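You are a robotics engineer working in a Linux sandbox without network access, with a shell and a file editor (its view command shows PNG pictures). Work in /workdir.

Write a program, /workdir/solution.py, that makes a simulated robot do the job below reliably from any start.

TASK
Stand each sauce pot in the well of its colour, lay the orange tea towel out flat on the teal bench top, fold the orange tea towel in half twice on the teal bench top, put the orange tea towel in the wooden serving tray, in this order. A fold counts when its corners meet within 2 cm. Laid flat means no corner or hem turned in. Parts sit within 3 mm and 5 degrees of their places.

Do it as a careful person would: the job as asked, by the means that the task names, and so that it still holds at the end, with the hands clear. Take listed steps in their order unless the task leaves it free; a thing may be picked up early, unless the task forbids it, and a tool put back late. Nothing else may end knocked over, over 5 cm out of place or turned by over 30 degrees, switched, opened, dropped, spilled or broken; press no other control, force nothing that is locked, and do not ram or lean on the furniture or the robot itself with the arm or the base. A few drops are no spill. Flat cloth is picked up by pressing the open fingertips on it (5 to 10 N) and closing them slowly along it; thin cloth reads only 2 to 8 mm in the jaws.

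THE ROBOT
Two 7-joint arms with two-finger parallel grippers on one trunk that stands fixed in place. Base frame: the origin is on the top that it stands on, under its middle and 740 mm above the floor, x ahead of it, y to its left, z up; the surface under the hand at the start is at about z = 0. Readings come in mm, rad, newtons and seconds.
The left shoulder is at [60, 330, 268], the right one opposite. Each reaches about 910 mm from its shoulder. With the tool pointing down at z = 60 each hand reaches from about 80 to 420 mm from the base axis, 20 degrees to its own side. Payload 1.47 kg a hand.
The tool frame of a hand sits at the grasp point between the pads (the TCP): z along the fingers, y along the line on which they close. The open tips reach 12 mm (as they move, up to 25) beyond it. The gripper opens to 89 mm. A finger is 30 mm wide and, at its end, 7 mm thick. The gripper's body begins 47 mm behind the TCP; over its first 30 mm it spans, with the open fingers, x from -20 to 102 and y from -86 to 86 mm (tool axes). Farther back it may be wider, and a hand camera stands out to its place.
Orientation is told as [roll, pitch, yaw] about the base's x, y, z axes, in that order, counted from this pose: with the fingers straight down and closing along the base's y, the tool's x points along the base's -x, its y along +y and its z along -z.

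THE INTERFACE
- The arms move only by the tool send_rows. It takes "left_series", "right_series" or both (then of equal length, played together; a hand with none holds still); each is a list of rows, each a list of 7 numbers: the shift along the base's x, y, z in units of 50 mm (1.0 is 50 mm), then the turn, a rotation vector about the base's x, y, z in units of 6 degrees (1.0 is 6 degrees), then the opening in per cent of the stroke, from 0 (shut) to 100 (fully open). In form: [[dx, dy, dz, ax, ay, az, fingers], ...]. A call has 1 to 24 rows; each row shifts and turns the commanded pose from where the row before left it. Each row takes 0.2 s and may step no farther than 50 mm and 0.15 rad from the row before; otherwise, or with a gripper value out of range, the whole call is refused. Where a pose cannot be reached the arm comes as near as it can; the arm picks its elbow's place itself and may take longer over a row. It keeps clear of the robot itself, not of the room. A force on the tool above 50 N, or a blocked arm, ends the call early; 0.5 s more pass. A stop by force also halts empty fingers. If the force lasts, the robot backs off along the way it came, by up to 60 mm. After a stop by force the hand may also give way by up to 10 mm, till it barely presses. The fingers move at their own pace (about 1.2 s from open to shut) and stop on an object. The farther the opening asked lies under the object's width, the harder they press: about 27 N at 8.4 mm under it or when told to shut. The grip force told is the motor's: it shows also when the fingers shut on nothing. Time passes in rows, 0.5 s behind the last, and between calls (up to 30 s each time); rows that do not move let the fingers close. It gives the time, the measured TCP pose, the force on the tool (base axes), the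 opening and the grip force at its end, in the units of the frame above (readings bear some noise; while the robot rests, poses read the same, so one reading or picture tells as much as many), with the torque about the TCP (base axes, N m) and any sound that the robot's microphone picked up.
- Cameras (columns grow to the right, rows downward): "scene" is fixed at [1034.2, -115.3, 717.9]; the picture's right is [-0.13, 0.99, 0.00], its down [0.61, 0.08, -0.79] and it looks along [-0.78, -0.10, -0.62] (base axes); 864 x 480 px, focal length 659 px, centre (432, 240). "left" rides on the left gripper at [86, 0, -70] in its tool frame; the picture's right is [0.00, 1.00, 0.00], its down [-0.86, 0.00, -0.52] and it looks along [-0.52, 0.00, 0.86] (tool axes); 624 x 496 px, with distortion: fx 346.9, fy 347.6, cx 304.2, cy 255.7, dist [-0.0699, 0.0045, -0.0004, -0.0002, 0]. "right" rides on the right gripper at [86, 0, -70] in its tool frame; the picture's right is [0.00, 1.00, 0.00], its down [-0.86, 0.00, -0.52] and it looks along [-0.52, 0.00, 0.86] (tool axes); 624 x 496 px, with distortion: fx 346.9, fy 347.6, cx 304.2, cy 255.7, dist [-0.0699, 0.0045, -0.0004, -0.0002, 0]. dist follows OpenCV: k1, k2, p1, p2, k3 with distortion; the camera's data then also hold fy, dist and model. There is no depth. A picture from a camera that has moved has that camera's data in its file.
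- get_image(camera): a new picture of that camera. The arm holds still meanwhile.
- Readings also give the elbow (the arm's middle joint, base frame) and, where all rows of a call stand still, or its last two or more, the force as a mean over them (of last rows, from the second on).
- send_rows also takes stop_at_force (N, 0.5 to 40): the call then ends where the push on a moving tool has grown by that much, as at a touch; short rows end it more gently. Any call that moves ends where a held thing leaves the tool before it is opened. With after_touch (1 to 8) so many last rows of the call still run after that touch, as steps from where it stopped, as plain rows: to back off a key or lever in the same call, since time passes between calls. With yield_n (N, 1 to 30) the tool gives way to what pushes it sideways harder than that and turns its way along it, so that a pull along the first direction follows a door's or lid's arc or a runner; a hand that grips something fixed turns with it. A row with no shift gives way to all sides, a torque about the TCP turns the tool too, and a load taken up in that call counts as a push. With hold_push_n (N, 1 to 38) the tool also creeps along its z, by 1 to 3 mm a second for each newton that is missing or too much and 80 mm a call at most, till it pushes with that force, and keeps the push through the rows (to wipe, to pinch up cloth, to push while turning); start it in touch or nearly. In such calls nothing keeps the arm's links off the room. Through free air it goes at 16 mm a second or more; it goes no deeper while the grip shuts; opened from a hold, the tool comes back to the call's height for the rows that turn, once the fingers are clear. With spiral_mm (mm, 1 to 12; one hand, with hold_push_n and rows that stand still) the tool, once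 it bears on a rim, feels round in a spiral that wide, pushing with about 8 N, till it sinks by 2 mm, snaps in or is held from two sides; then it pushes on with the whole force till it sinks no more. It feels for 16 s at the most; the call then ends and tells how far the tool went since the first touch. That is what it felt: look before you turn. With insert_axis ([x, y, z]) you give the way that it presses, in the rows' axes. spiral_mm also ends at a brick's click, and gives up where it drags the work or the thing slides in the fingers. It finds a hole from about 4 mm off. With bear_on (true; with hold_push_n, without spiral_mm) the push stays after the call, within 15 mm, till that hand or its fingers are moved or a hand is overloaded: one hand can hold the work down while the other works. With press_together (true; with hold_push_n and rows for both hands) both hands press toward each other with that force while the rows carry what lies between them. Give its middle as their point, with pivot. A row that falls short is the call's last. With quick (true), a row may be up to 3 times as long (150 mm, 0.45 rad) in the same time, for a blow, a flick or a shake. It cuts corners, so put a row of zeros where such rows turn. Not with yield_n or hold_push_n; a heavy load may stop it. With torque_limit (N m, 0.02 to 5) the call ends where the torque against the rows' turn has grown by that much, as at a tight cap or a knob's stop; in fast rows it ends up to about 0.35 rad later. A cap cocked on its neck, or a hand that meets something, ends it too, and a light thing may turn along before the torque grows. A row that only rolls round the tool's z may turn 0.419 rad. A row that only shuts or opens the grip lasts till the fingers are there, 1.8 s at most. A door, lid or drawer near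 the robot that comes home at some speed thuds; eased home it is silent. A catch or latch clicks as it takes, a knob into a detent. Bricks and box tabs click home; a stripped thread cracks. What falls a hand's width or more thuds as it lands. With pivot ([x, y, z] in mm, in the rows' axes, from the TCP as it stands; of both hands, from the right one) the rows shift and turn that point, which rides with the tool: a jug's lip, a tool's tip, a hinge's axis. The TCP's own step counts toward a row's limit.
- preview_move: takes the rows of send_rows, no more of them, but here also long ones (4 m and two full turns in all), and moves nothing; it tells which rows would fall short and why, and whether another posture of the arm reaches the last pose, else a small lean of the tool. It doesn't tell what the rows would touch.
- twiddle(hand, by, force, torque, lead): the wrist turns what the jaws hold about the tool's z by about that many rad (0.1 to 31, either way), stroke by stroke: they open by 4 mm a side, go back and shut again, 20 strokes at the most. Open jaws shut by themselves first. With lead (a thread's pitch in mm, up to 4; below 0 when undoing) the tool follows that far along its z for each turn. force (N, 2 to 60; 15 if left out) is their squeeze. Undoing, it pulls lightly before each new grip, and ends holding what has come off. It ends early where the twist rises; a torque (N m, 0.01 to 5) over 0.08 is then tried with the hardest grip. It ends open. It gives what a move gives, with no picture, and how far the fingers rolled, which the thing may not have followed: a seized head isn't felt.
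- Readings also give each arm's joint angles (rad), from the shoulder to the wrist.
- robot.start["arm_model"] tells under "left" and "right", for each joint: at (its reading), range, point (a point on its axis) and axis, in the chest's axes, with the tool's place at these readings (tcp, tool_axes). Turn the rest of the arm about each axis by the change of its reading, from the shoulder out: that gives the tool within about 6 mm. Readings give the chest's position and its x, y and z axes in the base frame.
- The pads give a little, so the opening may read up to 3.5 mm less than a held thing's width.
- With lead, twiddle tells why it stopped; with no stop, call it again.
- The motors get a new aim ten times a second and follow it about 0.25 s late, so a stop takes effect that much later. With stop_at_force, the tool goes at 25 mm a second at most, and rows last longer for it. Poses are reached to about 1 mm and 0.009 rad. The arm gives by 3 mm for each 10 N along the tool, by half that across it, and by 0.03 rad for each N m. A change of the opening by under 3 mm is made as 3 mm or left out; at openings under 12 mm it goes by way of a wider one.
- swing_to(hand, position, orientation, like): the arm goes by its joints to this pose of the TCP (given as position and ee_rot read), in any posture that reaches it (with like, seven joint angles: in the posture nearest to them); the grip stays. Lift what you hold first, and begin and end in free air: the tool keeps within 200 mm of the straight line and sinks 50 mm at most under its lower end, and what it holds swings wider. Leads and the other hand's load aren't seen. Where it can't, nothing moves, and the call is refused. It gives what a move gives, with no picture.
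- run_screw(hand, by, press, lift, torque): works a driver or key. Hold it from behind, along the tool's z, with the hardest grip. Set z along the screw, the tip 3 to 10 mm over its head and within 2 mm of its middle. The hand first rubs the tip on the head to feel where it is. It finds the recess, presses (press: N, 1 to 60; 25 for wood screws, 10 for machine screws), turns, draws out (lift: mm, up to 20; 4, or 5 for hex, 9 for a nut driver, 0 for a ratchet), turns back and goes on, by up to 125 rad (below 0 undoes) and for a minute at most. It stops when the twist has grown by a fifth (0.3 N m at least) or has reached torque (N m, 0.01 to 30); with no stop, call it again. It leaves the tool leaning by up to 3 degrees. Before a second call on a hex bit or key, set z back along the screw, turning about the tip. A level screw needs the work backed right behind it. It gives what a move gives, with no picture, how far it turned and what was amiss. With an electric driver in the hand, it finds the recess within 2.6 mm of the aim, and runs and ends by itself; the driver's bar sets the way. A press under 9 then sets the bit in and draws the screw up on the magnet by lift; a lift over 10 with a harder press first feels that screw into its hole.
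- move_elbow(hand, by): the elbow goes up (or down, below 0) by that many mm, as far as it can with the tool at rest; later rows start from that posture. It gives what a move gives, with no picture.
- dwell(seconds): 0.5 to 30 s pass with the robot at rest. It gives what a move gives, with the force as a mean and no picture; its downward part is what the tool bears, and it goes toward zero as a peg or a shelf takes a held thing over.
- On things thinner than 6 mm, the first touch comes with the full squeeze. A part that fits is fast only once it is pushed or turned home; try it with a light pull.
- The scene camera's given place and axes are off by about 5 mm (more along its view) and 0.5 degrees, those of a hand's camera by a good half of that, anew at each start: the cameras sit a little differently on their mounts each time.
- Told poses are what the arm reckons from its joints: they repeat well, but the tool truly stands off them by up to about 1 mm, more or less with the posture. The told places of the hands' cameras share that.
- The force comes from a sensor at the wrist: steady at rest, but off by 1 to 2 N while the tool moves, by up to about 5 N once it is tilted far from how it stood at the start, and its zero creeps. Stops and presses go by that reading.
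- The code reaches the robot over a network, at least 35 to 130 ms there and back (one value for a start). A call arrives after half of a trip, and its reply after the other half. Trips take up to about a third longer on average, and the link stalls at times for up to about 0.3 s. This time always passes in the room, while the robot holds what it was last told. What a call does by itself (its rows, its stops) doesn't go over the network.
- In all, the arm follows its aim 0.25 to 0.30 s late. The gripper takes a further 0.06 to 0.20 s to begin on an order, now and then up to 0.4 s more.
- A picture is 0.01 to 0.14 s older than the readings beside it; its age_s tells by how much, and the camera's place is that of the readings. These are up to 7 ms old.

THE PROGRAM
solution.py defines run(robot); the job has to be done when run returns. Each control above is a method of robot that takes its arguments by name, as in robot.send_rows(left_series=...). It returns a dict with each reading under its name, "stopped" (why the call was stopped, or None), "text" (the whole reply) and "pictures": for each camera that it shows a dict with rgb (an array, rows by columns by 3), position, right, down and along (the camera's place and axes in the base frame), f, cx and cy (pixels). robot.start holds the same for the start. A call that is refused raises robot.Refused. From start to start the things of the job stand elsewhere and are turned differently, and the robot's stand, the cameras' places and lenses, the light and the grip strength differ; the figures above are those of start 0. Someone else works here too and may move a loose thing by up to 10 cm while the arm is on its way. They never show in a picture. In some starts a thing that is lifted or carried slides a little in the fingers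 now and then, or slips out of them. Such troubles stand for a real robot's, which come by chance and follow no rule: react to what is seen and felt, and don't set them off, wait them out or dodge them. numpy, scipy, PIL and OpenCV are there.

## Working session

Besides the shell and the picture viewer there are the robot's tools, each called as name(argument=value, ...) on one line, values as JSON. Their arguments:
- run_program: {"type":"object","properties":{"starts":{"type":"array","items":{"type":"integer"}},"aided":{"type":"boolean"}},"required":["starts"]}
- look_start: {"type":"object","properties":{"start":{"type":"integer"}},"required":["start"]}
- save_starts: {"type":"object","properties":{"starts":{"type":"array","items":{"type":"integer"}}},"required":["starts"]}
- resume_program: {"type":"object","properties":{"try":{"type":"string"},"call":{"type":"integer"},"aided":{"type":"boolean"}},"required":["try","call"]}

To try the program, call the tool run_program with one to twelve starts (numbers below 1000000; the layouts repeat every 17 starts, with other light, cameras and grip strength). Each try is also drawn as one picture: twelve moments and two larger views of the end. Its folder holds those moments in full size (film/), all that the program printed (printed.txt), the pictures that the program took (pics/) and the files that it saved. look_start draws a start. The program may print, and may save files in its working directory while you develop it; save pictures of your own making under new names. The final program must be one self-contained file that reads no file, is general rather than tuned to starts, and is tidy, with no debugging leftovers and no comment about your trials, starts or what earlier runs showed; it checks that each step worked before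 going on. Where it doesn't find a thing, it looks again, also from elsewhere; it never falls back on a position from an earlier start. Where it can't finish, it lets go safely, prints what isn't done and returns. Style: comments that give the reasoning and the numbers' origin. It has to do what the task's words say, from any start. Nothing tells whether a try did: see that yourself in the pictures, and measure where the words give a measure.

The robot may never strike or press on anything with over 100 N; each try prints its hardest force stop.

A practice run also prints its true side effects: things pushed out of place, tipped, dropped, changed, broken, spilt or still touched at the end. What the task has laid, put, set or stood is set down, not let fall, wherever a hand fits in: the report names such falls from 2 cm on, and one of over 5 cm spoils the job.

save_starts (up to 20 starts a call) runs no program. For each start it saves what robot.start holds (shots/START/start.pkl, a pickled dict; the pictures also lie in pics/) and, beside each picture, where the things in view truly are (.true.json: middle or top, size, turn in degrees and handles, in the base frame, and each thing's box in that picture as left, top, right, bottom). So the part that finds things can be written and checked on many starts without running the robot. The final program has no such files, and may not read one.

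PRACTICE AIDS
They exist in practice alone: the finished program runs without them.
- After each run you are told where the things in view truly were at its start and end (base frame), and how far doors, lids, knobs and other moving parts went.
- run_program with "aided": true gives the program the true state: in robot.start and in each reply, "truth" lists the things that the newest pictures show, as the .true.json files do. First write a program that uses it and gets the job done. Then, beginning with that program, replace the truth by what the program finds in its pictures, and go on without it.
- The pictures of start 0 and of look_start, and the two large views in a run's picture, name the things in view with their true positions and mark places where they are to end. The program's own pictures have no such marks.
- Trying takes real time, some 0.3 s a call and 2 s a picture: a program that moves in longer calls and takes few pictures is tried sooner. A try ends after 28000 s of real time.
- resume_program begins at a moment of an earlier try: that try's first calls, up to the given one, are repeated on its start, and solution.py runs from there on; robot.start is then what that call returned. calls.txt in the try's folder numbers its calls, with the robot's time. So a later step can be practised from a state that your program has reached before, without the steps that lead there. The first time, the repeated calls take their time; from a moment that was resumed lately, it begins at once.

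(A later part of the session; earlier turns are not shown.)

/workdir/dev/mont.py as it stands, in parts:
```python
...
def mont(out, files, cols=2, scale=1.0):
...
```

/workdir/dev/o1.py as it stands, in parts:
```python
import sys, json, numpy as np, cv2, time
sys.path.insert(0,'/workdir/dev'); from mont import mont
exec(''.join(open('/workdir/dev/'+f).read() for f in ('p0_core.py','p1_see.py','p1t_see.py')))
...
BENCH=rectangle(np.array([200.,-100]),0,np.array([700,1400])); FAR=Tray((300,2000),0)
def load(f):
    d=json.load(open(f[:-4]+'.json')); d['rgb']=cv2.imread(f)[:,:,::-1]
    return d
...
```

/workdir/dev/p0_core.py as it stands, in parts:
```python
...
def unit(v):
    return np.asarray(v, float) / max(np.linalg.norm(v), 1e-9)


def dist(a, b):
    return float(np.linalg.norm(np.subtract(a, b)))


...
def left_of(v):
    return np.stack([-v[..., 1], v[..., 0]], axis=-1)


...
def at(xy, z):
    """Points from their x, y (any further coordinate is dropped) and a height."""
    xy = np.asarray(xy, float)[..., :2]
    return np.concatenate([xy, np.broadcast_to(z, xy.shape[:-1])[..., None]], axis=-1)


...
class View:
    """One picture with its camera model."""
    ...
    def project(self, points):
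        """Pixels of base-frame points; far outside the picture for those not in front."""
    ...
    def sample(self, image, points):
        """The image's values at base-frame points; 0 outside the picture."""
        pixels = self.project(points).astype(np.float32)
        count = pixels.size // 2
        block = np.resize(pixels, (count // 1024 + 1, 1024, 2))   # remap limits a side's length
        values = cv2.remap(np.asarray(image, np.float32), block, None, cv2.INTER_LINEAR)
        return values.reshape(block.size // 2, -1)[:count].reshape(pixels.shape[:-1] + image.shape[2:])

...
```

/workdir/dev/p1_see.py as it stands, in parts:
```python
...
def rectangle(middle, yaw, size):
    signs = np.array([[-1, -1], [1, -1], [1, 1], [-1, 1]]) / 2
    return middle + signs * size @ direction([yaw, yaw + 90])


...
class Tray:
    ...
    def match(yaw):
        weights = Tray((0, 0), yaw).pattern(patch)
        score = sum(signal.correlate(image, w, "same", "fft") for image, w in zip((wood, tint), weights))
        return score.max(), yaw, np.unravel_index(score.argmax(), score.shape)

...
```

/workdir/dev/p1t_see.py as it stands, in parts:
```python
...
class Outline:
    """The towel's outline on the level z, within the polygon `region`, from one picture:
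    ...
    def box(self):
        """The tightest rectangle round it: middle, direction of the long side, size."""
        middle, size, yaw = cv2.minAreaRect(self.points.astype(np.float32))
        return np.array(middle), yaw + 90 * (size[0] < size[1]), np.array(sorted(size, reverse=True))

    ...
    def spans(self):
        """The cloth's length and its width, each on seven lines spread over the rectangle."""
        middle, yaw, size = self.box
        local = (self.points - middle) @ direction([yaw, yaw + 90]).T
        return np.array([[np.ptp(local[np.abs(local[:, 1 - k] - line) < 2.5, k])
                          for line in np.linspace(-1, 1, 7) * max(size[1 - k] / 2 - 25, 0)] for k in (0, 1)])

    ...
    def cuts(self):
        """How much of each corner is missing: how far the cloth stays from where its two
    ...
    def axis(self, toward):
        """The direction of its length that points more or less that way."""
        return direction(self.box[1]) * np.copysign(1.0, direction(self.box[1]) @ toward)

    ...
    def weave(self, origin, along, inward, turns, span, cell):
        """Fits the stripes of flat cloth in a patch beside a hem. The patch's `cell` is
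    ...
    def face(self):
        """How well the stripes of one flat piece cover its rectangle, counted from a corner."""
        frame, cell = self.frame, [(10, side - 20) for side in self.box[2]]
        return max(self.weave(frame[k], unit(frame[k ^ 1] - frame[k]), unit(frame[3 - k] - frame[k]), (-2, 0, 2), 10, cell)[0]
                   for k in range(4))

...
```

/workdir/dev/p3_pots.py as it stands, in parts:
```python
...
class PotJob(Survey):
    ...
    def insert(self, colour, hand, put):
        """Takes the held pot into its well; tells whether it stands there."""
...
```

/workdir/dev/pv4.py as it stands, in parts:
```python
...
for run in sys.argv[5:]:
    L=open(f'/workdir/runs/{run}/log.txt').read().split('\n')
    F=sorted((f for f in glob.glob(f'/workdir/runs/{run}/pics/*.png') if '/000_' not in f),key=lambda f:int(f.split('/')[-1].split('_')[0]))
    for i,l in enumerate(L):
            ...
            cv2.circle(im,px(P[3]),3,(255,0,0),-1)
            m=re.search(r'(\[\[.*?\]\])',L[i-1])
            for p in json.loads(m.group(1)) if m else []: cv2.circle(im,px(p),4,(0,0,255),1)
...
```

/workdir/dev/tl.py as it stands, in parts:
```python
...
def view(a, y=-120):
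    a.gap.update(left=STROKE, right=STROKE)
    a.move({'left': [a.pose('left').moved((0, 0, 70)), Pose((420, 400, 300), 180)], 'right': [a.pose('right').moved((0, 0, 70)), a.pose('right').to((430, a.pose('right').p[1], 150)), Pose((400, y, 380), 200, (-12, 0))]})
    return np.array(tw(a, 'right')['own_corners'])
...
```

View /workdir/v/a.png

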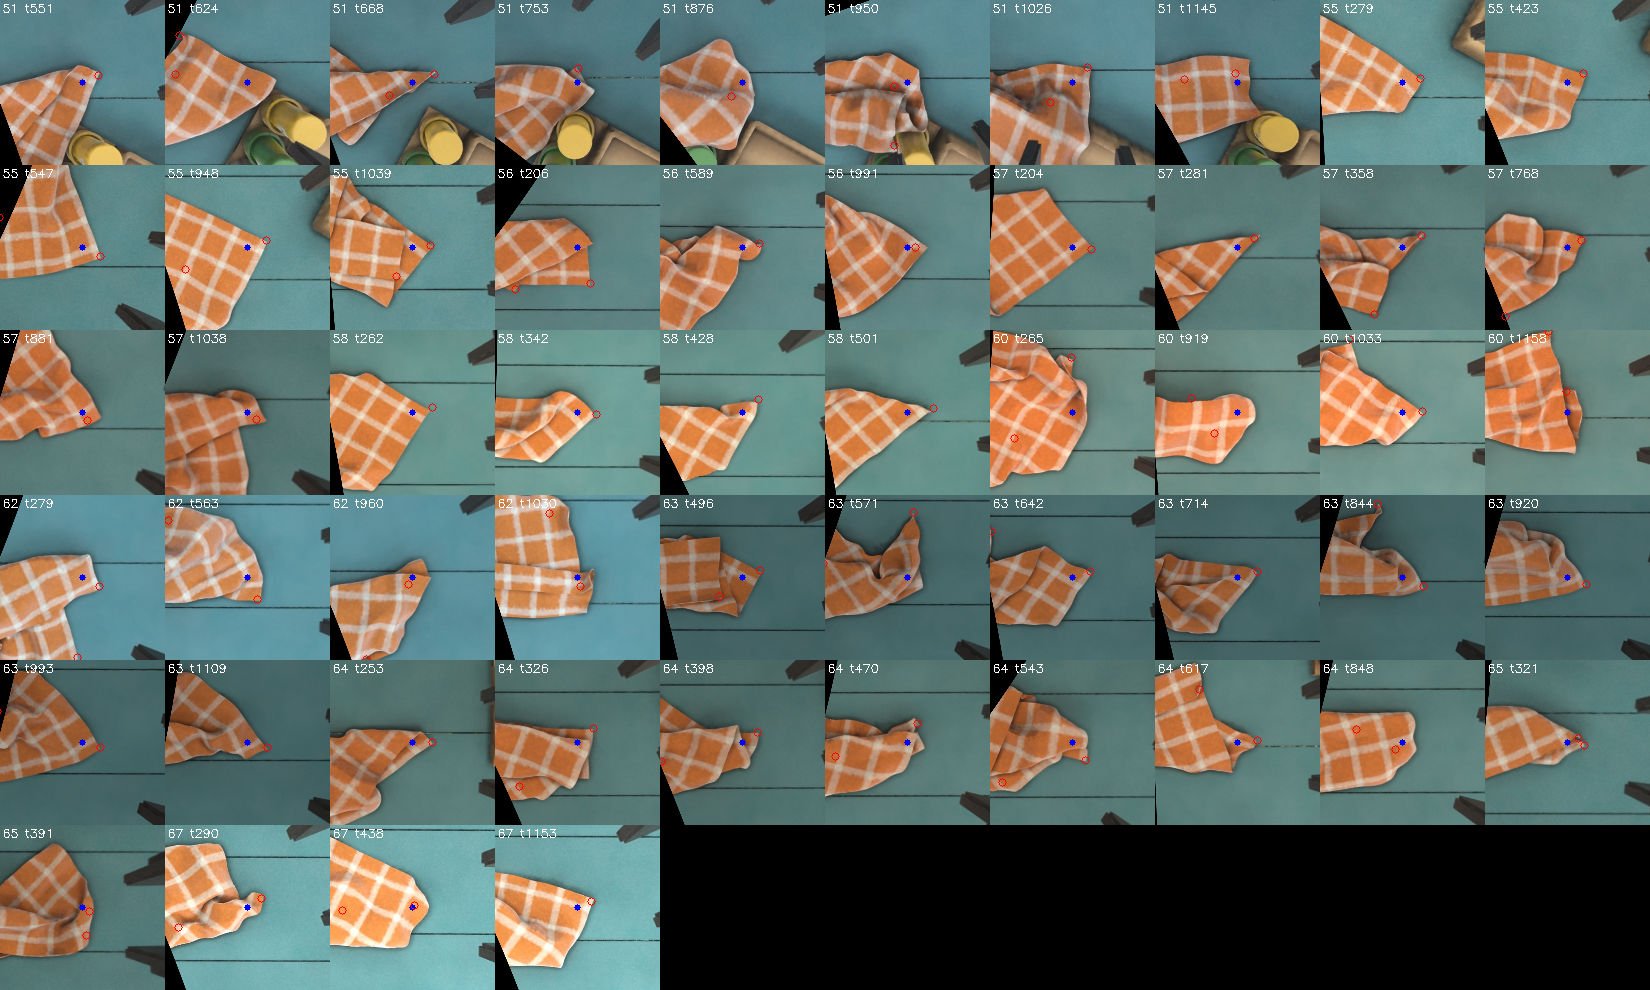

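```bash
cd /workdir; cat > dev/pt.py <<'E'
"""pt.py out cols scale run:time ...: raw pictures logged at these times"""
import sys,glob,re; sys.path.insert(0,'/workdir/dev')
from o1 import *
ims=[]
for a in sys.argv[4:]:
    run,t=a.split(':'); L=open(f'/workdir/runs/{run}/log.txt').read().split('\n')
    F=sorted((f for f in glob.glob(f'/workdir/runs/{run}/pics/*.png') if '/000_' not in f),key=lambda f:int(f.split('/')[-1].split('_')[0]))
    l=min((l for l in L if l.startswith('  pic ')),key=lambda l:abs(float(l.split()[4])-float(t)))
    f=F[int(re.search(r'#(\d+)',l).group(1))-1]; v=View(load(f)); s=float(sys.argv[3])
    im=cv2.resize(cv2.imread(f),None,fx=s,fy=s,interpolation=cv2.INTER_AREA)
    m=re.search(r'(\[\[.*?\]\])',l)
    for p in json.loads(m.group(1)) if m else []: cv2.circle(im,tuple((v.project(np.array(p,float))*s).astype(int).tolist()),4,(0,0,255),1)
    cv2.putText(im,a,(2,12),0,.45,(255,255,255),1); ims.append(im[:int(330*s)])
mont(sys.argv[1],ims,int(sys.argv[2]))
E
python3 dev/pt.py v/a.png 3 1.0 073_start55:715 073_start55:749 073_start55:824 073_start57:580 073_start57:623 073_start57:658 073_start62:1086 073_start62:656 073_start65:614 073_start56:753 073_start58:623 073_start63:407
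```

```text
(no output)
```

View /workdir/v/a.png

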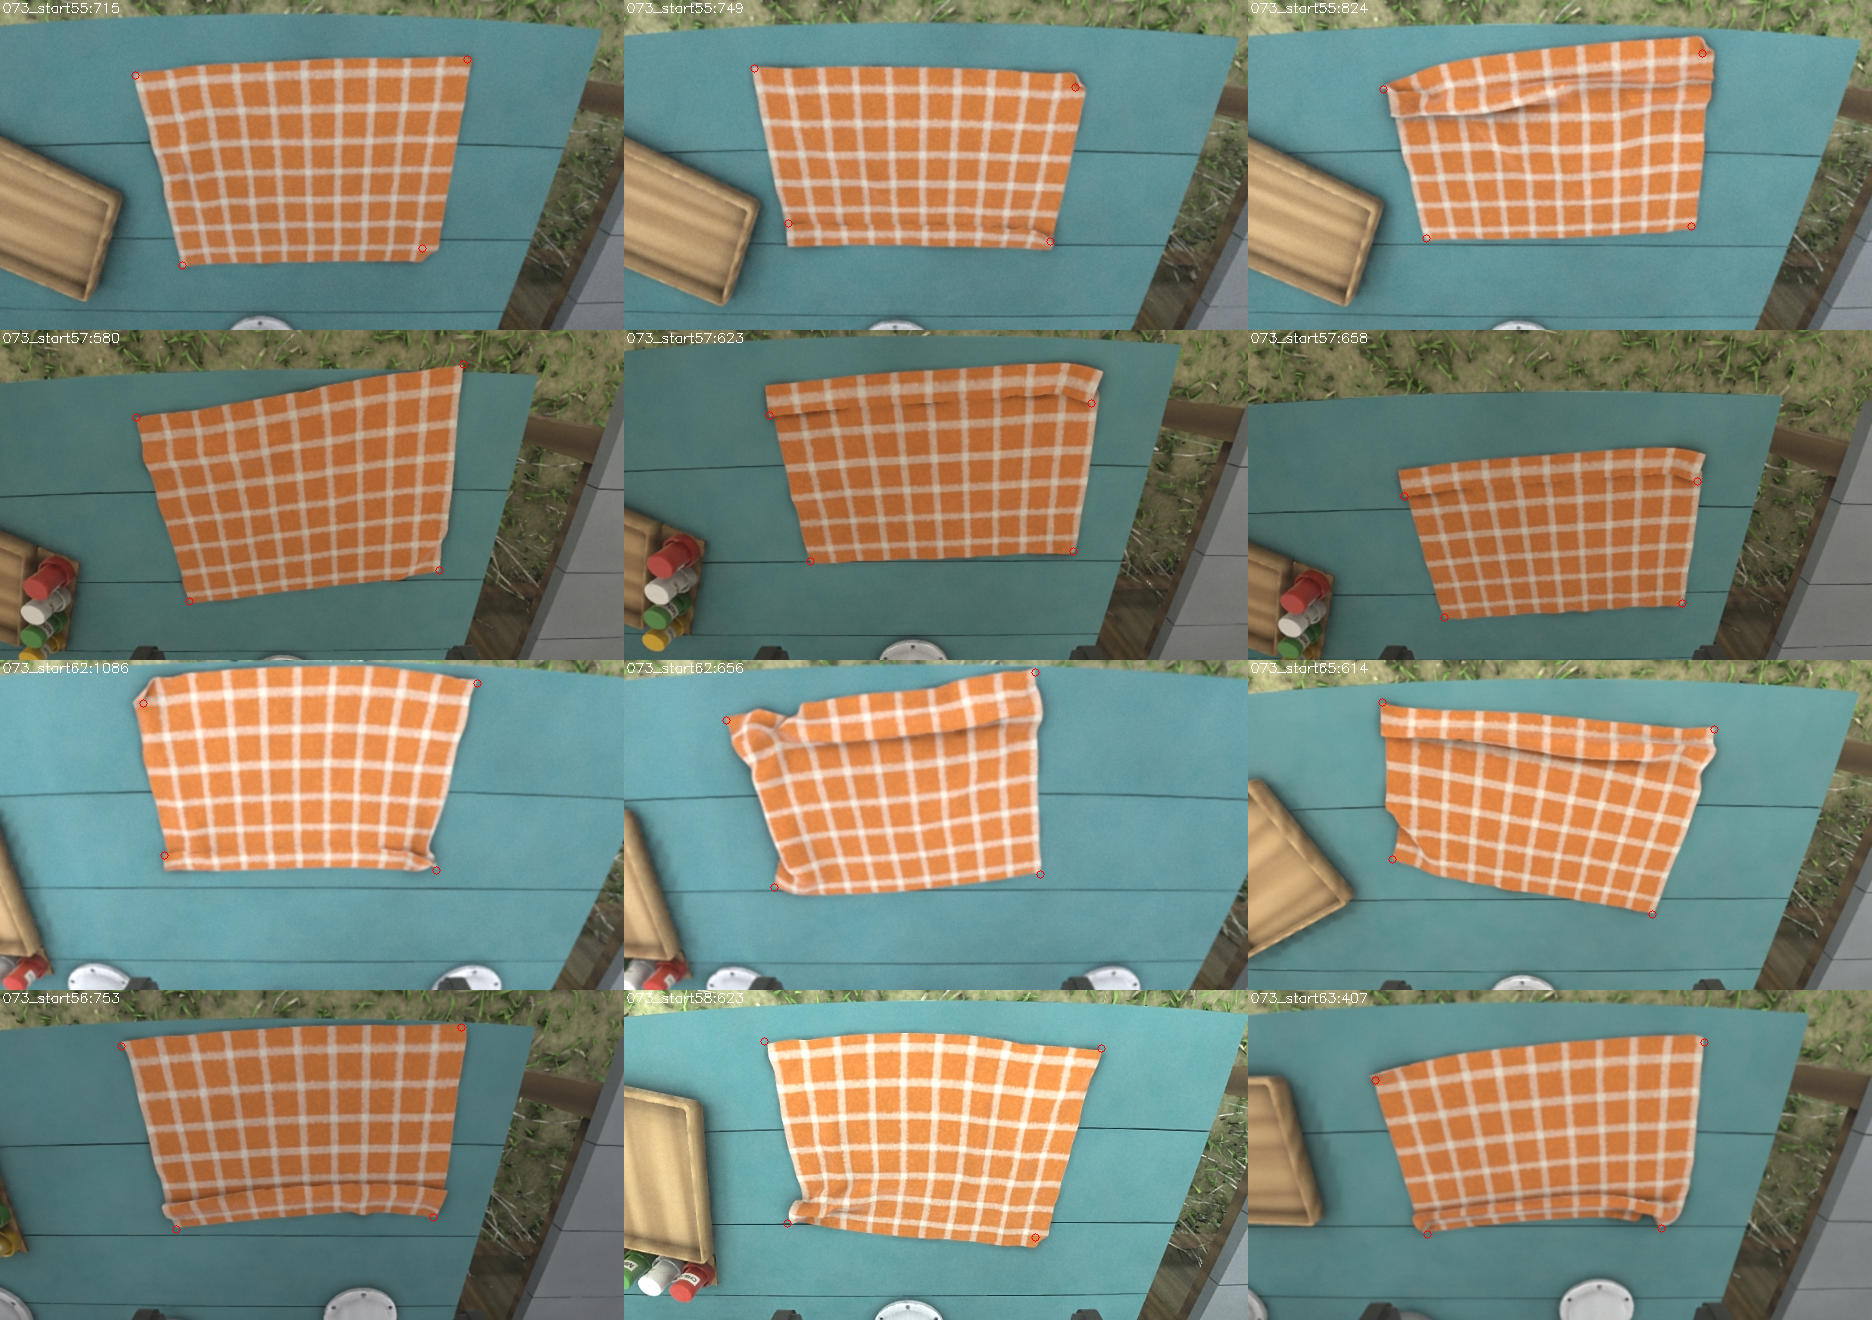

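```bash
cd /workdir; python3 dev/pv3.py v/a.png 8 2.6 0.4 'FLATTEN heap' 073_start55 073_start57 073_start58 073_start63 073_start64 073_start67 073_start62; grep -h -B3 "^FLATTEN heap" runs/073_start{57,58,63}/log.txt | grep -E "^  hem" | cut -c1-150
```

```text
  hem [434,-352] 5 0.886 None 1 None
  hem [440,-337] 6 0.894 ([381,-345] [257,-526]) 1 False
  hem [244,-463] 4 0.855 None -1 None
  hem [318,-216] 2 0.728 None -1 None
  hem [444,-325] 3 0.866 None 1 None
  hem [431,-523] 3 0.809 None 1 None
  hem [432,-376] 6 0.869 None 1 None
  hem [418,-536] 2 0.87 None 1 None
  hem [452,-368] 7 0.897 ([393,-378] [266,-561]) 1 False
  hem [431,-525] 2 0.885 None 1 None
  hem [452,-354] 9 0.889 ([393,-366] [274,-551]) 1 False
  hem [414,-378] 6 0.835 None 1 None
  hem [363,-362] 7 0.878 None 1 None
  hem [340,-181] 2 0.848 None 1 None
  hem [369,-393] 6 0.895 None 1 None
  hem [407,-239] 3 0.874 None 1 None
  hem [365,-407] 6 0.888 None 1 None
  hem [405,-246] 3 0.884 None 1 None
  hem [236,-475] 2 0.781 None -1 None
  hem [347,-445] 2 0.776 None 1 None
  hem [407,-203] 2 0.728 None 1 None
  hem [218,-383] 3 0.793 None -1 None
  hem [500,-361] 3 0.808 None 1 None
```

View /workdir/v/a.png

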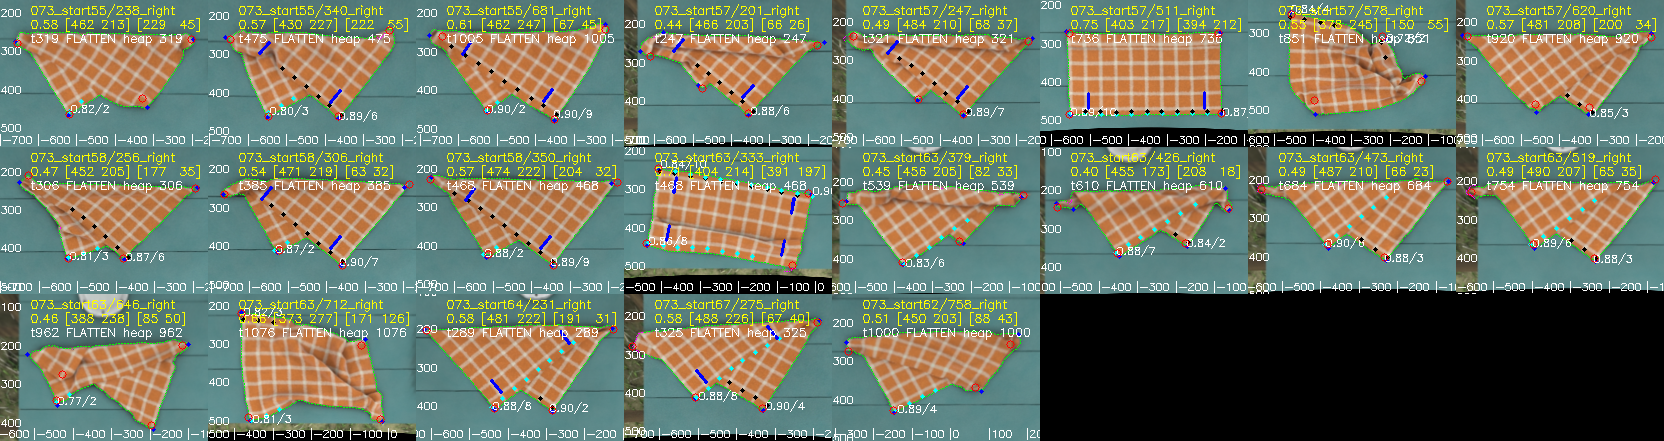

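```bash
cd /workdir; grep -n -A12 "^FLATTEN hem 491" runs/073_start62/log.txt | cut -c1-330; grep -n -A10 "^FLATTEN hem 891" runs/073_start62/log.txt | cut -c1-330; grep -n -A12 "^FLATTEN hem 696" runs/073_start55/log.txt | cut -c1-230; grep -n -B3 -A3 "^FOLD" runs/073_start55/log.txt | cut -c1-230 | head -20; grep -h "^area" runs/073*/log.txt; grep -h "^survey" runs/073_start55/log.txt; cat dev/mock.py | head -120
```

```text
126:FLATTEN hem 491
127-  pinch ((right [232,-213,5] 91.7 2.4) (left [222,88,2] 91.9 2.7)) 507
128-  span 302 1 (2.4 2.4) 515
129-   short 367 ((left [438,146,66] 90 [0.0,0.0]) (right [438,-156,66] 90 [0.0,0.0])) left hand would fall short: row 3 (row 3: the arm would meet the other arm; short by 45.0 mm and 0.122 rad; another posture of the arm reaches the last pose) right hand would fall short: row 3 (row 3: the arm would meet the other arm; short by
130-  lay -15 0
131-   STOP 369 stopped in row 5 (left hand): the arm was blocked (arm near the other arm); the commanded pose is now the meas
132-  pic #51 right t 531 (0.268 ([345,1] 83.6 [392,105]) [349,65] [391,95] [39,109,11,51] 0.948) {36 [[348,188,8],[343,-151,3],[326,-185,16],[344,183,7]] 0.29}
133-STATE 0 531 
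134-FLATTEN heap 531
135-  pic #52 right t 535 (0.237 ([346,-17] 84.1 [393,104]) [318,27] [392,85] [3.3,53.9,32.3,8.9] 0.637) {36 [[348,188,8],[343,-151,3],[326,-185,16],[344,183,7]] 0.29}
136-  end right ([363,196] [361,170] True) ([361,179] [363,156] True)
137-  pinch ((right [364,159,6] 277 2.7)) 544
138-  pic #53 left t 560 (0.274 ([328,-40] 85 [330,140]) [164,32] [310,139] [38.1,21.0,26.3,0.5] 0.788) {188 [[377,-163,1],[400,115,9],[295,-3,1],[376,-225,150]] 0.3}
239:FLATTEN hem 891
240-  pinch ((right [492,-120,2] 91.7 5.4) (left [481,182,1] 92.2 2.7)) 901
241-  span 301 1 (2.4 2) 908
242-   swivel left 15.1 0.201 0.922
243-   short 638 ((left [413,146,66] 90 [0.0,0.0]) (right [413,-155,66] 90 [0.0,0.0])) left hand would fall short: row 3, 5, 6 (row 3: the arm would meet the other arm; short by 36.0 mm and 0.122 rad; another posture of the arm reaches the last pose) right hand would fall short: row 3 (row 3: the arm would meet the other arm; sh
244-   short 639 ((left [398,146,66] 90 [0.0,0.0]) (right [398,-155,66] 90 [0.0,0.0])) left hand would fall short: row 3, 5, 6 (row 3: the arm would meet the other arm; short by 36.0 mm and 0.122 rad; another posture of the arm reaches the last pose) right hand would fall short: row 3 (row 3: the arm would meet the other arm; sh
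245-   short 640 ((left [428,146,66] 90 [0.0,0.0]) (right [428,-155,66] 90 [0.0,0.0])) left hand would fall short: row 2, 3 (row 2: the arm would meet the other arm; short by 11.0 mm and 0.035 rad; another posture of the arm reaches the last pose) right hand would fall short: row 3 (row 3: the arm would meet the other arm; short
246-   short 641 ((left [413,146,66] 90 [0.0,0.0]) (right [413,-155,66] 90 [0.0,0.0])) left hand would fall short: row 2, 3 (row 2: the arm would meet the other arm; short by 11.0 mm and 0.035 rad; another posture of the arm reaches the last pose) right hand would fall short: row 3 (row 3: the arm would meet the other arm; short
247-   short 642 ((left [398,146,66] 90 [0.0,0.0]) (right [398,-155,66] 90 [0.0,0.0])) left hand would fall short: row 2, 3 (row 2: the arm would meet the other arm; short by 11.0 mm and 0.035 rad; another posture of the arm reaches the last pose) right hand would fall short: row 3 (row 3: the arm would meet the other arm; short
248-   short 643 ((left [443,146,66] 90 [0.0,0.0]) (right [443,-155,66] 90 [0.0,0.0])) left hand would fall short: row 3 (row 3: the arm would meet the other arm; short by 53.0 mm and 0.14 rad; another posture of the arm reaches the last pose) right hand would fall short: row 3 (row 3: the arm would meet the other arm; short by 
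249-   short 644 ((left [428,146,66] 90 [0.0,0.0]) (right [428,-155,66] 90 [0.0,0.0])) left hand would fall short: row 3 (row 3: the arm would meet the other arm; short by 53.0 mm and 0.14 rad; another posture of the arm reaches the last pose) right hand would fall short: row 3 (row 3: the arm would meet the other arm; short by 
146:FLATTEN hem 696
147-  pinch ((right [278,-566,2] 92.4 0.5) (left [262,-260,2] 92.3 1.3)) 706
148-  pic #62 right t 715 (0.964 ([365,-403] 92 [399,282]) [390,271] [397,282] [3.4,2.2,1.4,17.7] 1) {11 [[223,-214,5],[251,-586,1],[510,-594,7],[491,-200,1]] 0.98}
149-STATE 0 715 
150-  hem [224,-591] 7 0.749 ([266,-548] [483,-555]) 1 False
151-  hem [516,-598] 10 0.893 ([474,-556] [459,-252]) 1 True
152-  hem [495,-204] 10 0.887 ([459,-252] [474,-556]) 1 True
153-  hem [226,-219] 10 0.874 ([271,-260] [278,-566]) -1 True
154-FLATTEN hem 715
155-  pinch ((right [477,-557,1] 92.9 2.9) (left [462,-256,3] 92.9 2.9)) 725
156-  span 304 -1 (2.9 2.3) 731
157-  lay 0 0
158-  pic #64 right t 749 (0.842 ([384,-374] 89.1 [399,244]) [391,237] [398,243] [13.4,2.0,0.8,1.0] 1) {25 [[508,-179,1],[488,-560,13],[285,-562,25],[309,-186,15]] 0.85}
190-SPREAD 2 (5 17) [[428,-187,3],[422,-576,18],[425,-586,4],[425,-190,1]]
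191-  close 2 #77 right {18 [[428,-187,3],[422,-576,18],[425,-586,4],[425,-190,1]] 0.51}
192-  close 2 #78 right {18 [[428,-187,3],[422,-576,18],[425,-586,4],[425,-190,1]] 0.51}
193:FOLD () [362,-585] [361,-187] 907
194-  pic #79 right t 910 (0.507 ([362,-386] 90 [400,150]) [396,142] [400,144] [5.1,0.6,3.2,2.5] 1) {18 [[428,-187,3],[422,-576,18],[425,-586,4],[425,-190,1]] 0.51}
195-STATE 2 910 0.888
196:FOLD () [362,-585] [362,-187] 910
197-  pic #80 right t 910 (0.506 ([362,-386] 90 [400,150]) [395,142] [400,145] [4.92,1.12,2.11,2.19] 1) {18 [[428,-187,3],[422,-576,18],[425,-586,4],[425,-190,1]] 0.51}
198-STATE 2 910 0.883
199:FOLD () [362,-585] [362,-187] 910
200-  pic #81 right t 910 (0.506 ([362,-386] 90 [400,150]) [396,142] [400,145] [5.1,1.2,2.7,2.6] 1) {18 [[428,-187,3],[422,-576,18],[425,-586,4],[425,-190,1]] 0.51}
201-STATE 2 910 0.885
202-  pic #82 right t 917 (0.344 ([362,-383] 89.1 [405,150]) [174,44] [404,147] [3.6,82.1,12.4,1.2] 0.569) {18 [[428,-187,3],[422,-576,18],[425,-586,4],[425,-190,1]] 0.51}
area 1 [328,-332] 187 168
area 1 [376,-386] 30.3 20.8
area 1 [332,-234] 58.5 28.9
area 1 [354,-356] 11.5 0.0169
area 1 [358,-370] 10.1 0.0721
area 1 [358,-252] 20.7 0.243
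area 1 [358,-9] 24 0
area 1 [321,-248] 31.7 1.23
area 1 [310,-319] 26.3 4.78
area 1 [369,-381] 10.6 1.65
area 1 [358,-352] 11.5 0.0135
survey 15.6 [[-144,-776],[536,-752],[548,-740],[548,540],[536,552],[-128,556],[-148,540],[-156,380],[-164,-752]] ([313,1] 61) ((426 -430 79.1 0 40) (426 -430 43.9 0 90)) ((red ([253,-401] 0)) (white ([190,-556] 0)) (green ([57,-195] 0)) (yellow ([126,-657] 0)))
"""Crude kinematic stand-in for the robot: only for catching programming errors."""
import sys, pickle, json, numpy as np, cv2, runpy, os
from scipy.spatial.transform import Rotation as Rot
G = runpy.run_path('/workdir/solution.py'); View=G['View']; at=G['at']; direction=G['direction']; rectangle=G['rectangle']
R0=np.diag([-1.,1,-1])
COL={'red':(195,85,77),'white':(238,238,228),'green':(108,160,95),'yellow':(220,183,80)}
SAID=set()
def once(*a):
    if (a[0],a[1]//15) not in SAID: SAID.add((a[0],a[1]//15)); print(*a)
class Cloth:
    def __init__(s,c,k):
        s.n=(16,11); U=np.stack(np.meshgrid(np.linspace(-199,199,16),np.linspace(-134,134,11),indexing='ij'),-1).reshape(-1,2); s.U=U
        a=k*1.1; W=U@direction([a*57,a*57+90]); s.X=at(c+np.c_[50*np.sin(W[:,0]/70)+.1*W[:,1],90*np.sin(W[:,1]/90)+.1*W[:,0]],1.)
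        if os.environ.get('FLAT'): s.X=at(np.array([355,-340.])+U[:,::-1]*(1.04,1),1.)
        s.D=np.linalg.norm(U[:,None]-U,axis=2); s.I,s.J=np.nonzero(np.triu(s.D<40,1)); s.L=s.D[s.I,s.J]; s.pin={}
    def step(s,tips):
        if not s.pin and s.X[:,2].max()<3: return
        X=s.X; N=len(X)
        for _ in range(8):
            X[:,2]=np.maximum(X[:,2]-12,1)
            for it in range(8):
                d=X[s.J]-X[s.I]; l=np.linalg.norm(d,axis=1)+1e-6; e=(l-s.L)/l; air=(X[s.I,2]>3)|(X[s.J,2]>3); c=(np.where(e>0,e,np.maximum(e,-1)*.5*air))[:,None]*d*.22
                w=np.where(X[:,2]>3,1,.5)
                for k in range(3): X[:,k]+=w*(np.bincount(s.I,c[:,k],N)-np.bincount(s.J,c[:,k],N))
                for h,(i,o) in s.pin.items():
                    d=X-tips[h]; l=np.linalg.norm(d,axis=1)+1e-6; X[:]=tips[h]+d*np.minimum(1,s.D[i]/l)[:,None]
                for h,(i,o) in s.pin.items(): X[i]=tips[h]
                X[:,2]=np.maximum(X[:,2],1)
    def taut(s,tips):
        return len(s.pin)==2 and np.linalg.norm(tips['left']-tips['right'])>s.D[s.pin['left'][0],s.pin['right'][0]]
class Robot:
    class Refused(Exception): pass
    def __init__(s,k):
        s.start=pickle.load(open(f'/workdir/shots/{k}/start.pkl','rb')); s.t=0; s.calls=0
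        T={x['name']:x for x in json.load(open(f'/workdir/shots/{k}/pics/000_scene.true.json'))['things']}
        s.p={h:np.array(s.start[h+'_position']) for h in('left','right')}; s.R={h:R0.copy() for h in s.p}; s.g={h:89. for h in s.p}
        s.pots={c:at(T[n+' sauce pot']['centre'],0) for c,n in zip(COL,('chilli','garlic','mint','mango'))}
        s.tray=G['Tray'](T['serving tray']['top'][:2],T['serving tray']['yaw']+90); s.held={}
        s.bench=rectangle(np.array(T.get('teal bench top',{'top':{5:[150,150],7:[200,-100]}.get(k%17,[180,50])})['top'][:2]),0,np.array([690,1290]))
        s.ch={h:G['Chain'](s.start['arm_model'][h],np.array(s.start['chest position'])) for h in s.p}; s.q={h:np.array(s.start[h+'_joint angles']) for h in s.p}; s.rear=0; s.swings=0
        s.cloth=Cloth(np.array(T['orange tea towel']['centre'][:2]),k)
    def reply(s,stopped=None):
        r={'stopped':stopped,'text':'every row is in reach','time':s.t,'pictures':{},'truth':[{'name':'towel','own_corners':s.cloth.X[[0,10,165,175]].round().tolist()}]}; s.calls+=1
        for h in s.p:
            y=330 if h=='left' else -330
            tw=G['wrap'](G['Pose'].of(s.p[h],s.R[h]).yaw-G['heading'](s.p[h][:2]-[60,y])-180)
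            r.update({h+'_position':s.p[h].round(1).tolist(),h+'_ee_rot':Rot.from_matrix(s.R[h]@R0).as_euler('xyz').tolist(),h+'_opening':s.g[h],h+'_contact_force':[0,0,0],h+'_mean force':[0,0,0],h+'_gripper_force':0,h+'_elbow':s.ch[h].state(s.q[h])[0][3].tolist(),h+'_joint angles':s.q[h].tolist()})
        return r
    def send_rows(s,left_series=None,right_series=None,**k):
        json.dumps([left_series,right_series,k])
        if left_series and right_series: assert len(left_series)==len(right_series)
        for n in range(len(left_series or right_series)):
            for h,rows in (('left',left_series),('right',right_series)):
                if rows is None: continue
                assert 1<=len(rows)<=24
                r=rows[n]
                q=3 if k.get('quick') else 1
                assert np.linalg.norm(r[:3])<=q and np.radians(6*np.linalg.norm(r[3:6]))<=.15*q and 0<=r[6]<=100,r
                s.p[h]=s.p[h]+50*np.array(r[:3]); s.R[h]=Rot.from_rotvec(6*np.array(r[3:6]),degrees=True).as_matrix()@s.R[h]
                s.q[h]=s.ch[h].solve(s.q[h],s.p[h],s.R[h])[0]; P,A,t,_=s.ch[h].state(s.q[h]); s.rear=min(s.rear,G['elbow_rear'](P[3,0],A[3,0]))
                if np.linalg.norm(t-s.p[h])>8: once('ik',s.calls,h,s.p[h].round(),t.round())
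                if (s.q[h]<s.ch[h].range[:,0]).any() or (s.q[h]>s.ch[h].range[:,1]).any(): once('limit',s.calls,h,np.degrees(s.q[h]).round())
                g=r[6]*.89
                if g>36: s.held.pop(h,None)
                elif h not in s.held:
                    for c,p in s.pots.items():
                        if np.linalg.norm(p+[0,0,56]-s.p[h])<15: s.held[h]=(c,s.R[h].T@(p-s.p[h]))
                tip=s.p[h]+25*s.R[h][:,2]
                if g>10: s.cloth.pin.pop(h,None)
                elif g<1 and s.g[h]>5 and h not in s.held:
                    d=np.linalg.norm(s.cloth.X-tip,axis=1)
                    if d.min()<28: s.cloth.pin[h]=(d.argmin(),0)
                s.g[h]=33. if h in s.held else max(g,(6. if os.environ.get('FLAT') else 3.)*(h in s.cloth.pin))
                if h in s.held: s.pots[s.held[h][0]]=s.p[h]+s.R[h]@s.held[h][1]
            tips={h:s.p[h]+25*s.R[h][:,2] for h in s.p}; s.cloth.step(tips)
            if k.get('stop_at_force')==3 and s.cloth.taut(tips): return s.reply('as was asked')
            if np.linalg.norm(s.p['left']-s.p['right'])<170: once('hands close',s.calls,s.p)
        s.t+=.2*len(left_series or right_series)+.6
        return s.reply()
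    def preview_move(s,left_series=None,right_series=None,**k):
        if len(left_series or right_series)>24: print('long preview'); raise s.Refused()
        return s.reply()
    def dwell(s,seconds): return s.reply()
    def swing_to(s,hand,position,orientation,like=None):
        s.p[hand]=np.array(position); s.R[hand]=Rot.from_euler('xyz',orientation).as_matrix()@R0; q=np.array(like)
        for _ in range(6): q=s.ch[hand].solve(q,s.p[hand],s.R[hand])[0]
        s.q[hand]=q; s.t+=1.5; s.swings+=1; return s.reply()
    def get_image(s,camera):
        p=dict(s.start['pictures'][camera])
        if camera!='scene':
            R=s.R[camera]; p.update(position=s.p[camera]+R@[86,0,-70],right=R@[0,1,0],down=R@[-.8556,0,-.5176],along=R@[-.5176,0,.8556])
        v=View(p); im=np.zeros_like(p['rgb']); im[:]=(110,120,60)
        def poly(P,c,dense=False):
            if dense: P=np.concatenate([np.linspace(a,b,40) for a,b in zip(P,np.roll(P,-1,0))])
            u=v.project(P); u=u[u[:,0]>-9000]
            if len(u)>2: cv2.fillPoly(im,[cv2.convexHull((u*16).astype(np.int32))],c,cv2.LINE_AA,4)
        poly(at(s.bench,0),(88,130,130),True); poly(at(s.tray.footprint,5),(120,97,68),True)
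        poly(at(rectangle(s.tray.middle,s.tray.yaw,np.array([240,194])),16),(163,131,93),True); C=direction(np.arange(0,360,10.))
        X=s.cloth.X.reshape(16,11,3)
        for i in range(15):
            for j in range(10): poly(X[i:i+2,j:j+2].reshape(4,3),(190,118,70))
        for c,w in zip(COL,s.tray.wells): poly(at(w+23*C,24),COL[c]); poly(at(w+19*C,24),(120,97,68))
        for c,q in sorted(s.pots.items(),key=lambda i:-np.linalg.norm(i[1]-v.origin)): poly(np.r_[at(q[:2]+17.3*C,max(q[2],24*(q[2]>3))),at(q[:2]+17.3*C,q[2]+60)],COL[c])
        p['rgb']=im; cv2.imwrite('%03d.jpg'%s.calls,im[:,:,::-1]); r=s.reply(); r['pictures']={camera:p}; return r
os.makedirs('/tmp/mock'+os.environ.get('M','')+'',exist_ok=True); os.chdir('/tmp/mock'+os.environ.get('M','')+'')
for k in sys.argv[1:]:
    os.system('rm -f /tmp/mock'+os.environ.get('M','')+'/*')
    r=Robot(int(k)); G['run'](r); print(k,'t=%.0f'%r.t,r.calls,'swings',r.swings,'rear %.0f'%r.rear,os.popen('grep -cE "^(plan|relay)" log.txt; grep -E "GIVEUP|FENCE|no travel|no hover|UNREACH|no pinch|Error" log.txt|head -6; tail -1 log.txt').read().replace('\n','; '),[round(float(np.linalg.norm(r.pots[c][:2]-w)),1) for c,w in zip(COL,r.tray.wells)])
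```

```bash
cd /workdir; python3 - <<'E'
import re,glob,subprocess
A=[]
for d in sorted(glob.glob('runs/073_*')):
    L=open(d+'/log.txt').read().split('\n'); arm=False
    for i,l in enumerate(L):
        if l.startswith('FLATTEN hem'): arm=True; info=[]
        if arm and re.match('  (span|lay|drag) ',l): info.append(l.strip()[:14])
        if arm and l.startswith('  pic '):
            m=re.search(r't (\S+) \((\S+) ',l); arm=False
            if m and .6<float(m.group(2))<.8: A.append(d[5:]+':'+m.group(1)); print(A[-1],m.group(2),info)
subprocess.run(['python3','dev/pt.py','v/a.png','4','0.72']+A)
E
```

```text
073_start55:1127 0.655 ['span 223 1 (3.', 'lay 45 45', 'drag 55']
073_start56:668 0.748 ['span 238 1 (3 ', 'lay 45 60', 'drag 70']
073_start56:1071 0.745 ['span 249 1 (2.', 'lay 45 60', 'drag 70']
073_start57:440 0.772 ['span 222 1 (2.', 'lay 75 15', 'drag 65']
073_start57:485 0.713 ['span 331 -1 (2', 'lay 0 0', 'drag 80']
073_start57:527 0.775 ['span 306 1 (2.', 'lay 75 15', 'drag 45']
073_start57:700 0.764 ['span 310 -1 (2', 'lay 0 0', 'drag 80']
073_start57:1118 0.736 ['span 313 1 (2.', 'lay 75 15', 'drag 45']
073_start58:584 0.659 ['span 218 1 (2.', 'lay 60 45', 'drag 75']
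073_start60:346 0.651 ['span 408 1 (2 ', 'lay 15 0', 'drag 80']
073_start62:743 0.705 []
073_start63:368 0.663 ['span 336 1 (1.', 'lay 60 15', 'drag 70']
073_start63:468 0.719 ['span 311 1 (1.', 'lay 60 30', 'drag 70']
073_start63:1076 0.669 ['span 243 1 (3.', 'lay 60 45', 'drag 70']
073_start64:933 0.75 ['span 302 1 (3.', 'lay 60 45', 'drag 75']
073_start64:974 0.764 ['span 310 -1 (2', 'lay 0 0', 'drag 50']
073_start67:512 0.761 ['span 266 1 (2.', 'lay 60 30', 'drag 60']
```

View /workdir/v/a.png

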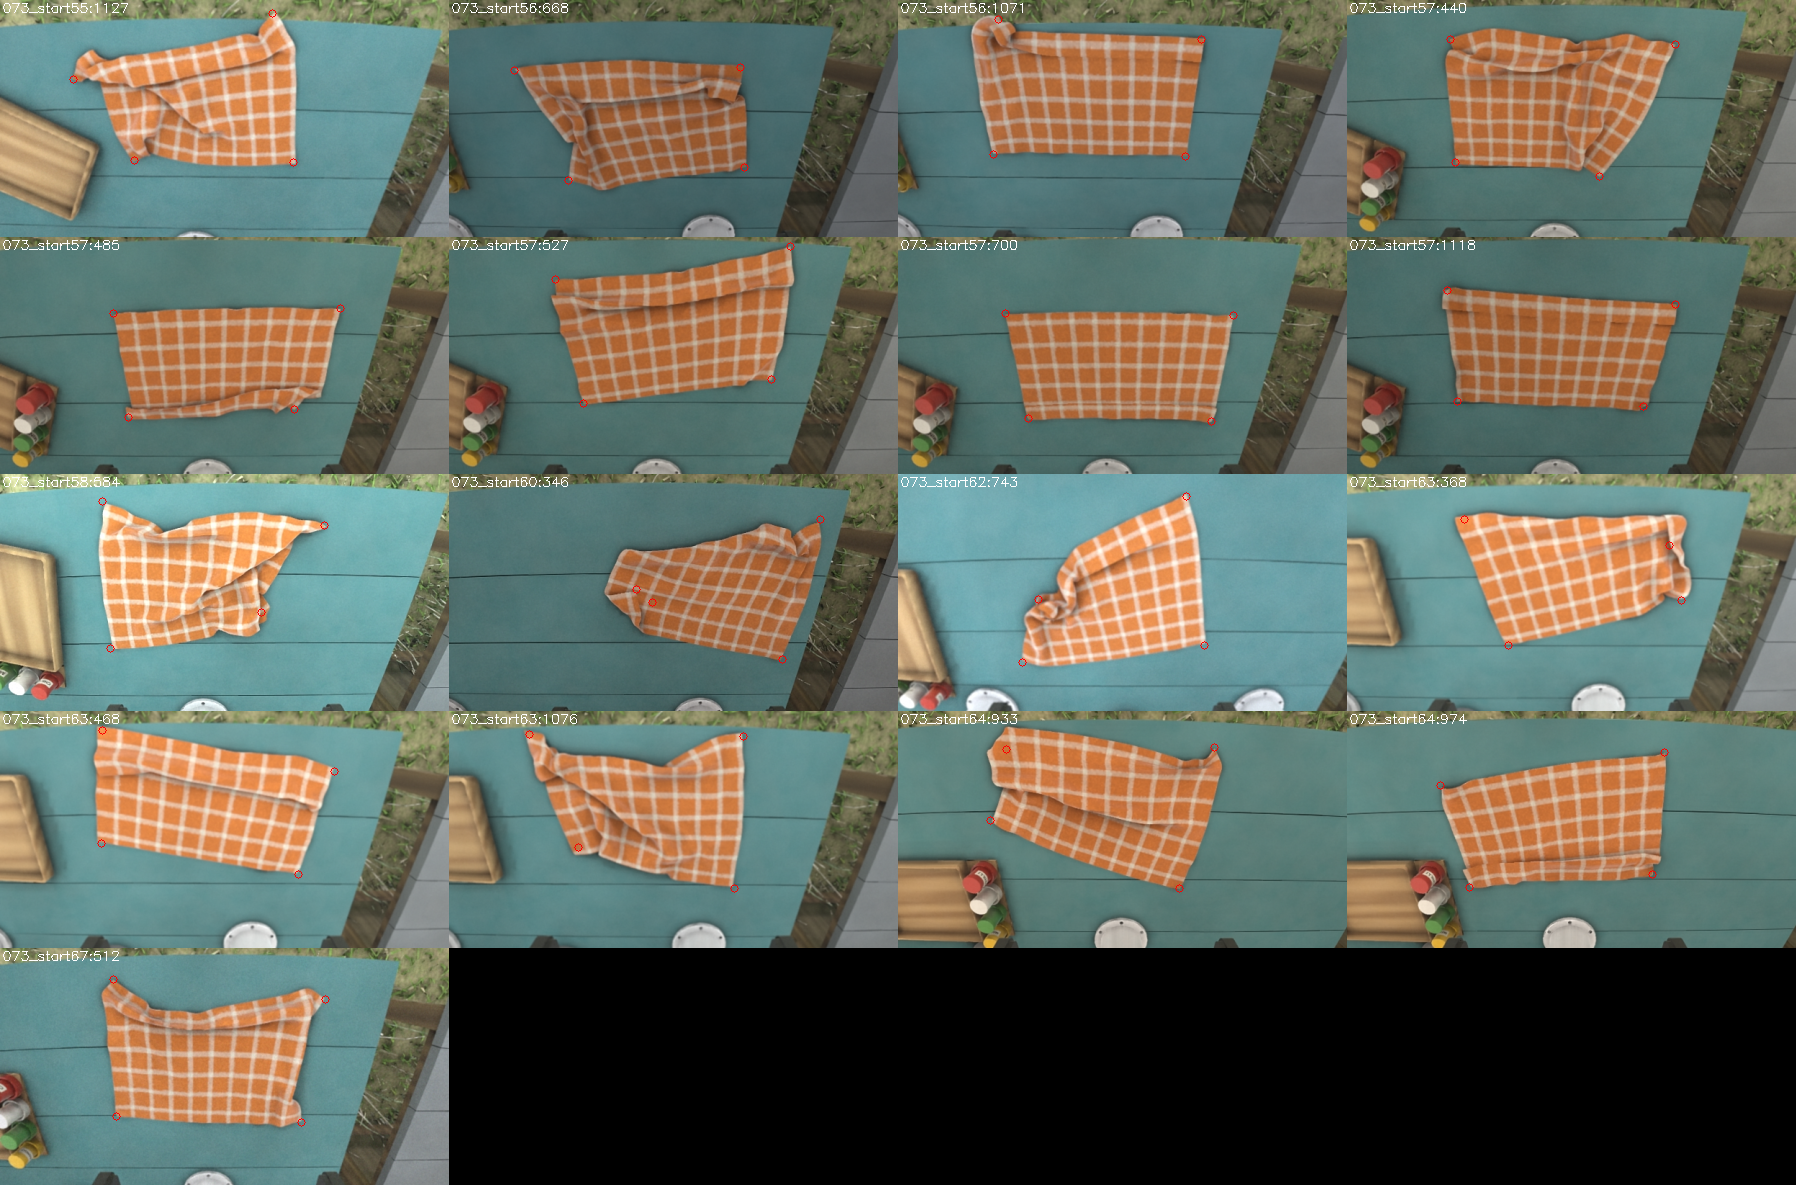

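```bash
cd /workdir; cat > dev/tp.py <<'E'
import sys,glob,re; sys.path.insert(0,'/workdir/dev')
from o1 import *
np.set_printoptions(precision=1,suppress=True)
for d in sorted(sum((glob.glob('/workdir/runs/%s_*'%r) for r in sys.argv[1:]),[])):
    L=open(d+'/log.txt').read().split('\n')
    F=sorted((f for f in glob.glob(d+'/pics/*.png') if '/000_' not in f),key=lambda f:int(f.split('/')[-1].split('_')[0]))
    for i,l in enumerate(L):
        if not l.startswith('  pic '): continue
        m=re.search(r't (\S+) \((\S+) ',l); t=re.search(r'(\[\[.*?\]\])',l)
        if not (m and t): continue
        C=np.array(json.loads(t.group(1)),float); f=F[int(re.search(r'#(\d+)',l).group(1))-1]; sh=float(m.group(2))
        sp=max(dist(p,q) for p in C for q in C)
        if L[i+1].startswith('STATE 1'):
            o=Outline(View(load(f)),BENCH,FAR); mid,_,size=o.box; al=o.axis(np.array([0,-1.])); out=[]
            for sign in (-1,1):
                rim=o.points[(o.points-mid)@al*sign>size[0]/2-60]; ac=(rim-mid)@left_of(al)
                spot=mid+sign*(size[0]/2-18)*al+(ac.min()+ac.max())/2*left_of(al)
                s=np.arange(-16.,17); P=spot+s[:,None,None]*left_of(al)-sign*np.arange(-8,40,2)[:,None]*al
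                pale=ndimage.uniform_filter1d(o.view.sample(o.view.pale,at(P,2.)).mean(1),11)
                out.append((s[pale.argmax()],round(float(np.ptp(pale)),2)))
            S=next((x for x in L[i:] if x.startswith('SPREAD 2')),'')
            print(d[-11:],'flat',out,S[:100])
        elif .2<sh<.3 and sp<100 and np.ptp(C[:,2])<40:
            intray=C[:,2].min()>5.5 and 'STATE' not in L[i+1]
            v=View(load(f)); c=C.mean(0)
            b=re.search(r'\((\[.*?\]) (\S+) (\[.*?\])\)',l); bm=np.array(json.loads(b.group(1)),float)
            o=Outline(v,rectangle(bm,float(b.group(2)),np.array([228.,182])),None,14.) if intray else Outline(v,BENCH,FAR,8.)
            if not o.found: continue
            k=np.linalg.norm(o.frame-c[:2],axis=1).argmin(); fr=o.frame
            a,n=unit(fr[k^1]-fr[k]),unit(fr[3-k]-fr[k])
            sc,org,ax=o.weave(fr[k],a,n,(-6,-3,0,3,6),16,((13,100),(9,90)))
            print(d[-11:],m.group(1),'tray' if intray else '    ','spread %.0f'%sp,'box',o.box[2],o.spans.min(1),o.spans.max(1),'cut %.0f'%o.cuts.max(),'face %.2f'%o.face(),'top %.2f'%sc,np.array([a,n])@(org-fr[k]),'true',[tuple(int(x) for x in np.r_[np.array([a,n])@(p[:2]-fr[k]),p[2]]) for p in C])
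E
python3 dev/tp.py 073 072 071
```

```text
Traceback (most recent call last):
  File "/workdir/dev/tp.py", line 5, in <module>
    L=open(d+'/log.txt').read().split('\n')
      ~~~~^^^^^^^^^^^^^^
FileNotFoundError: [Errno 2] No such file or directory: '/workdir/runs/071_start0/log.txt'
```

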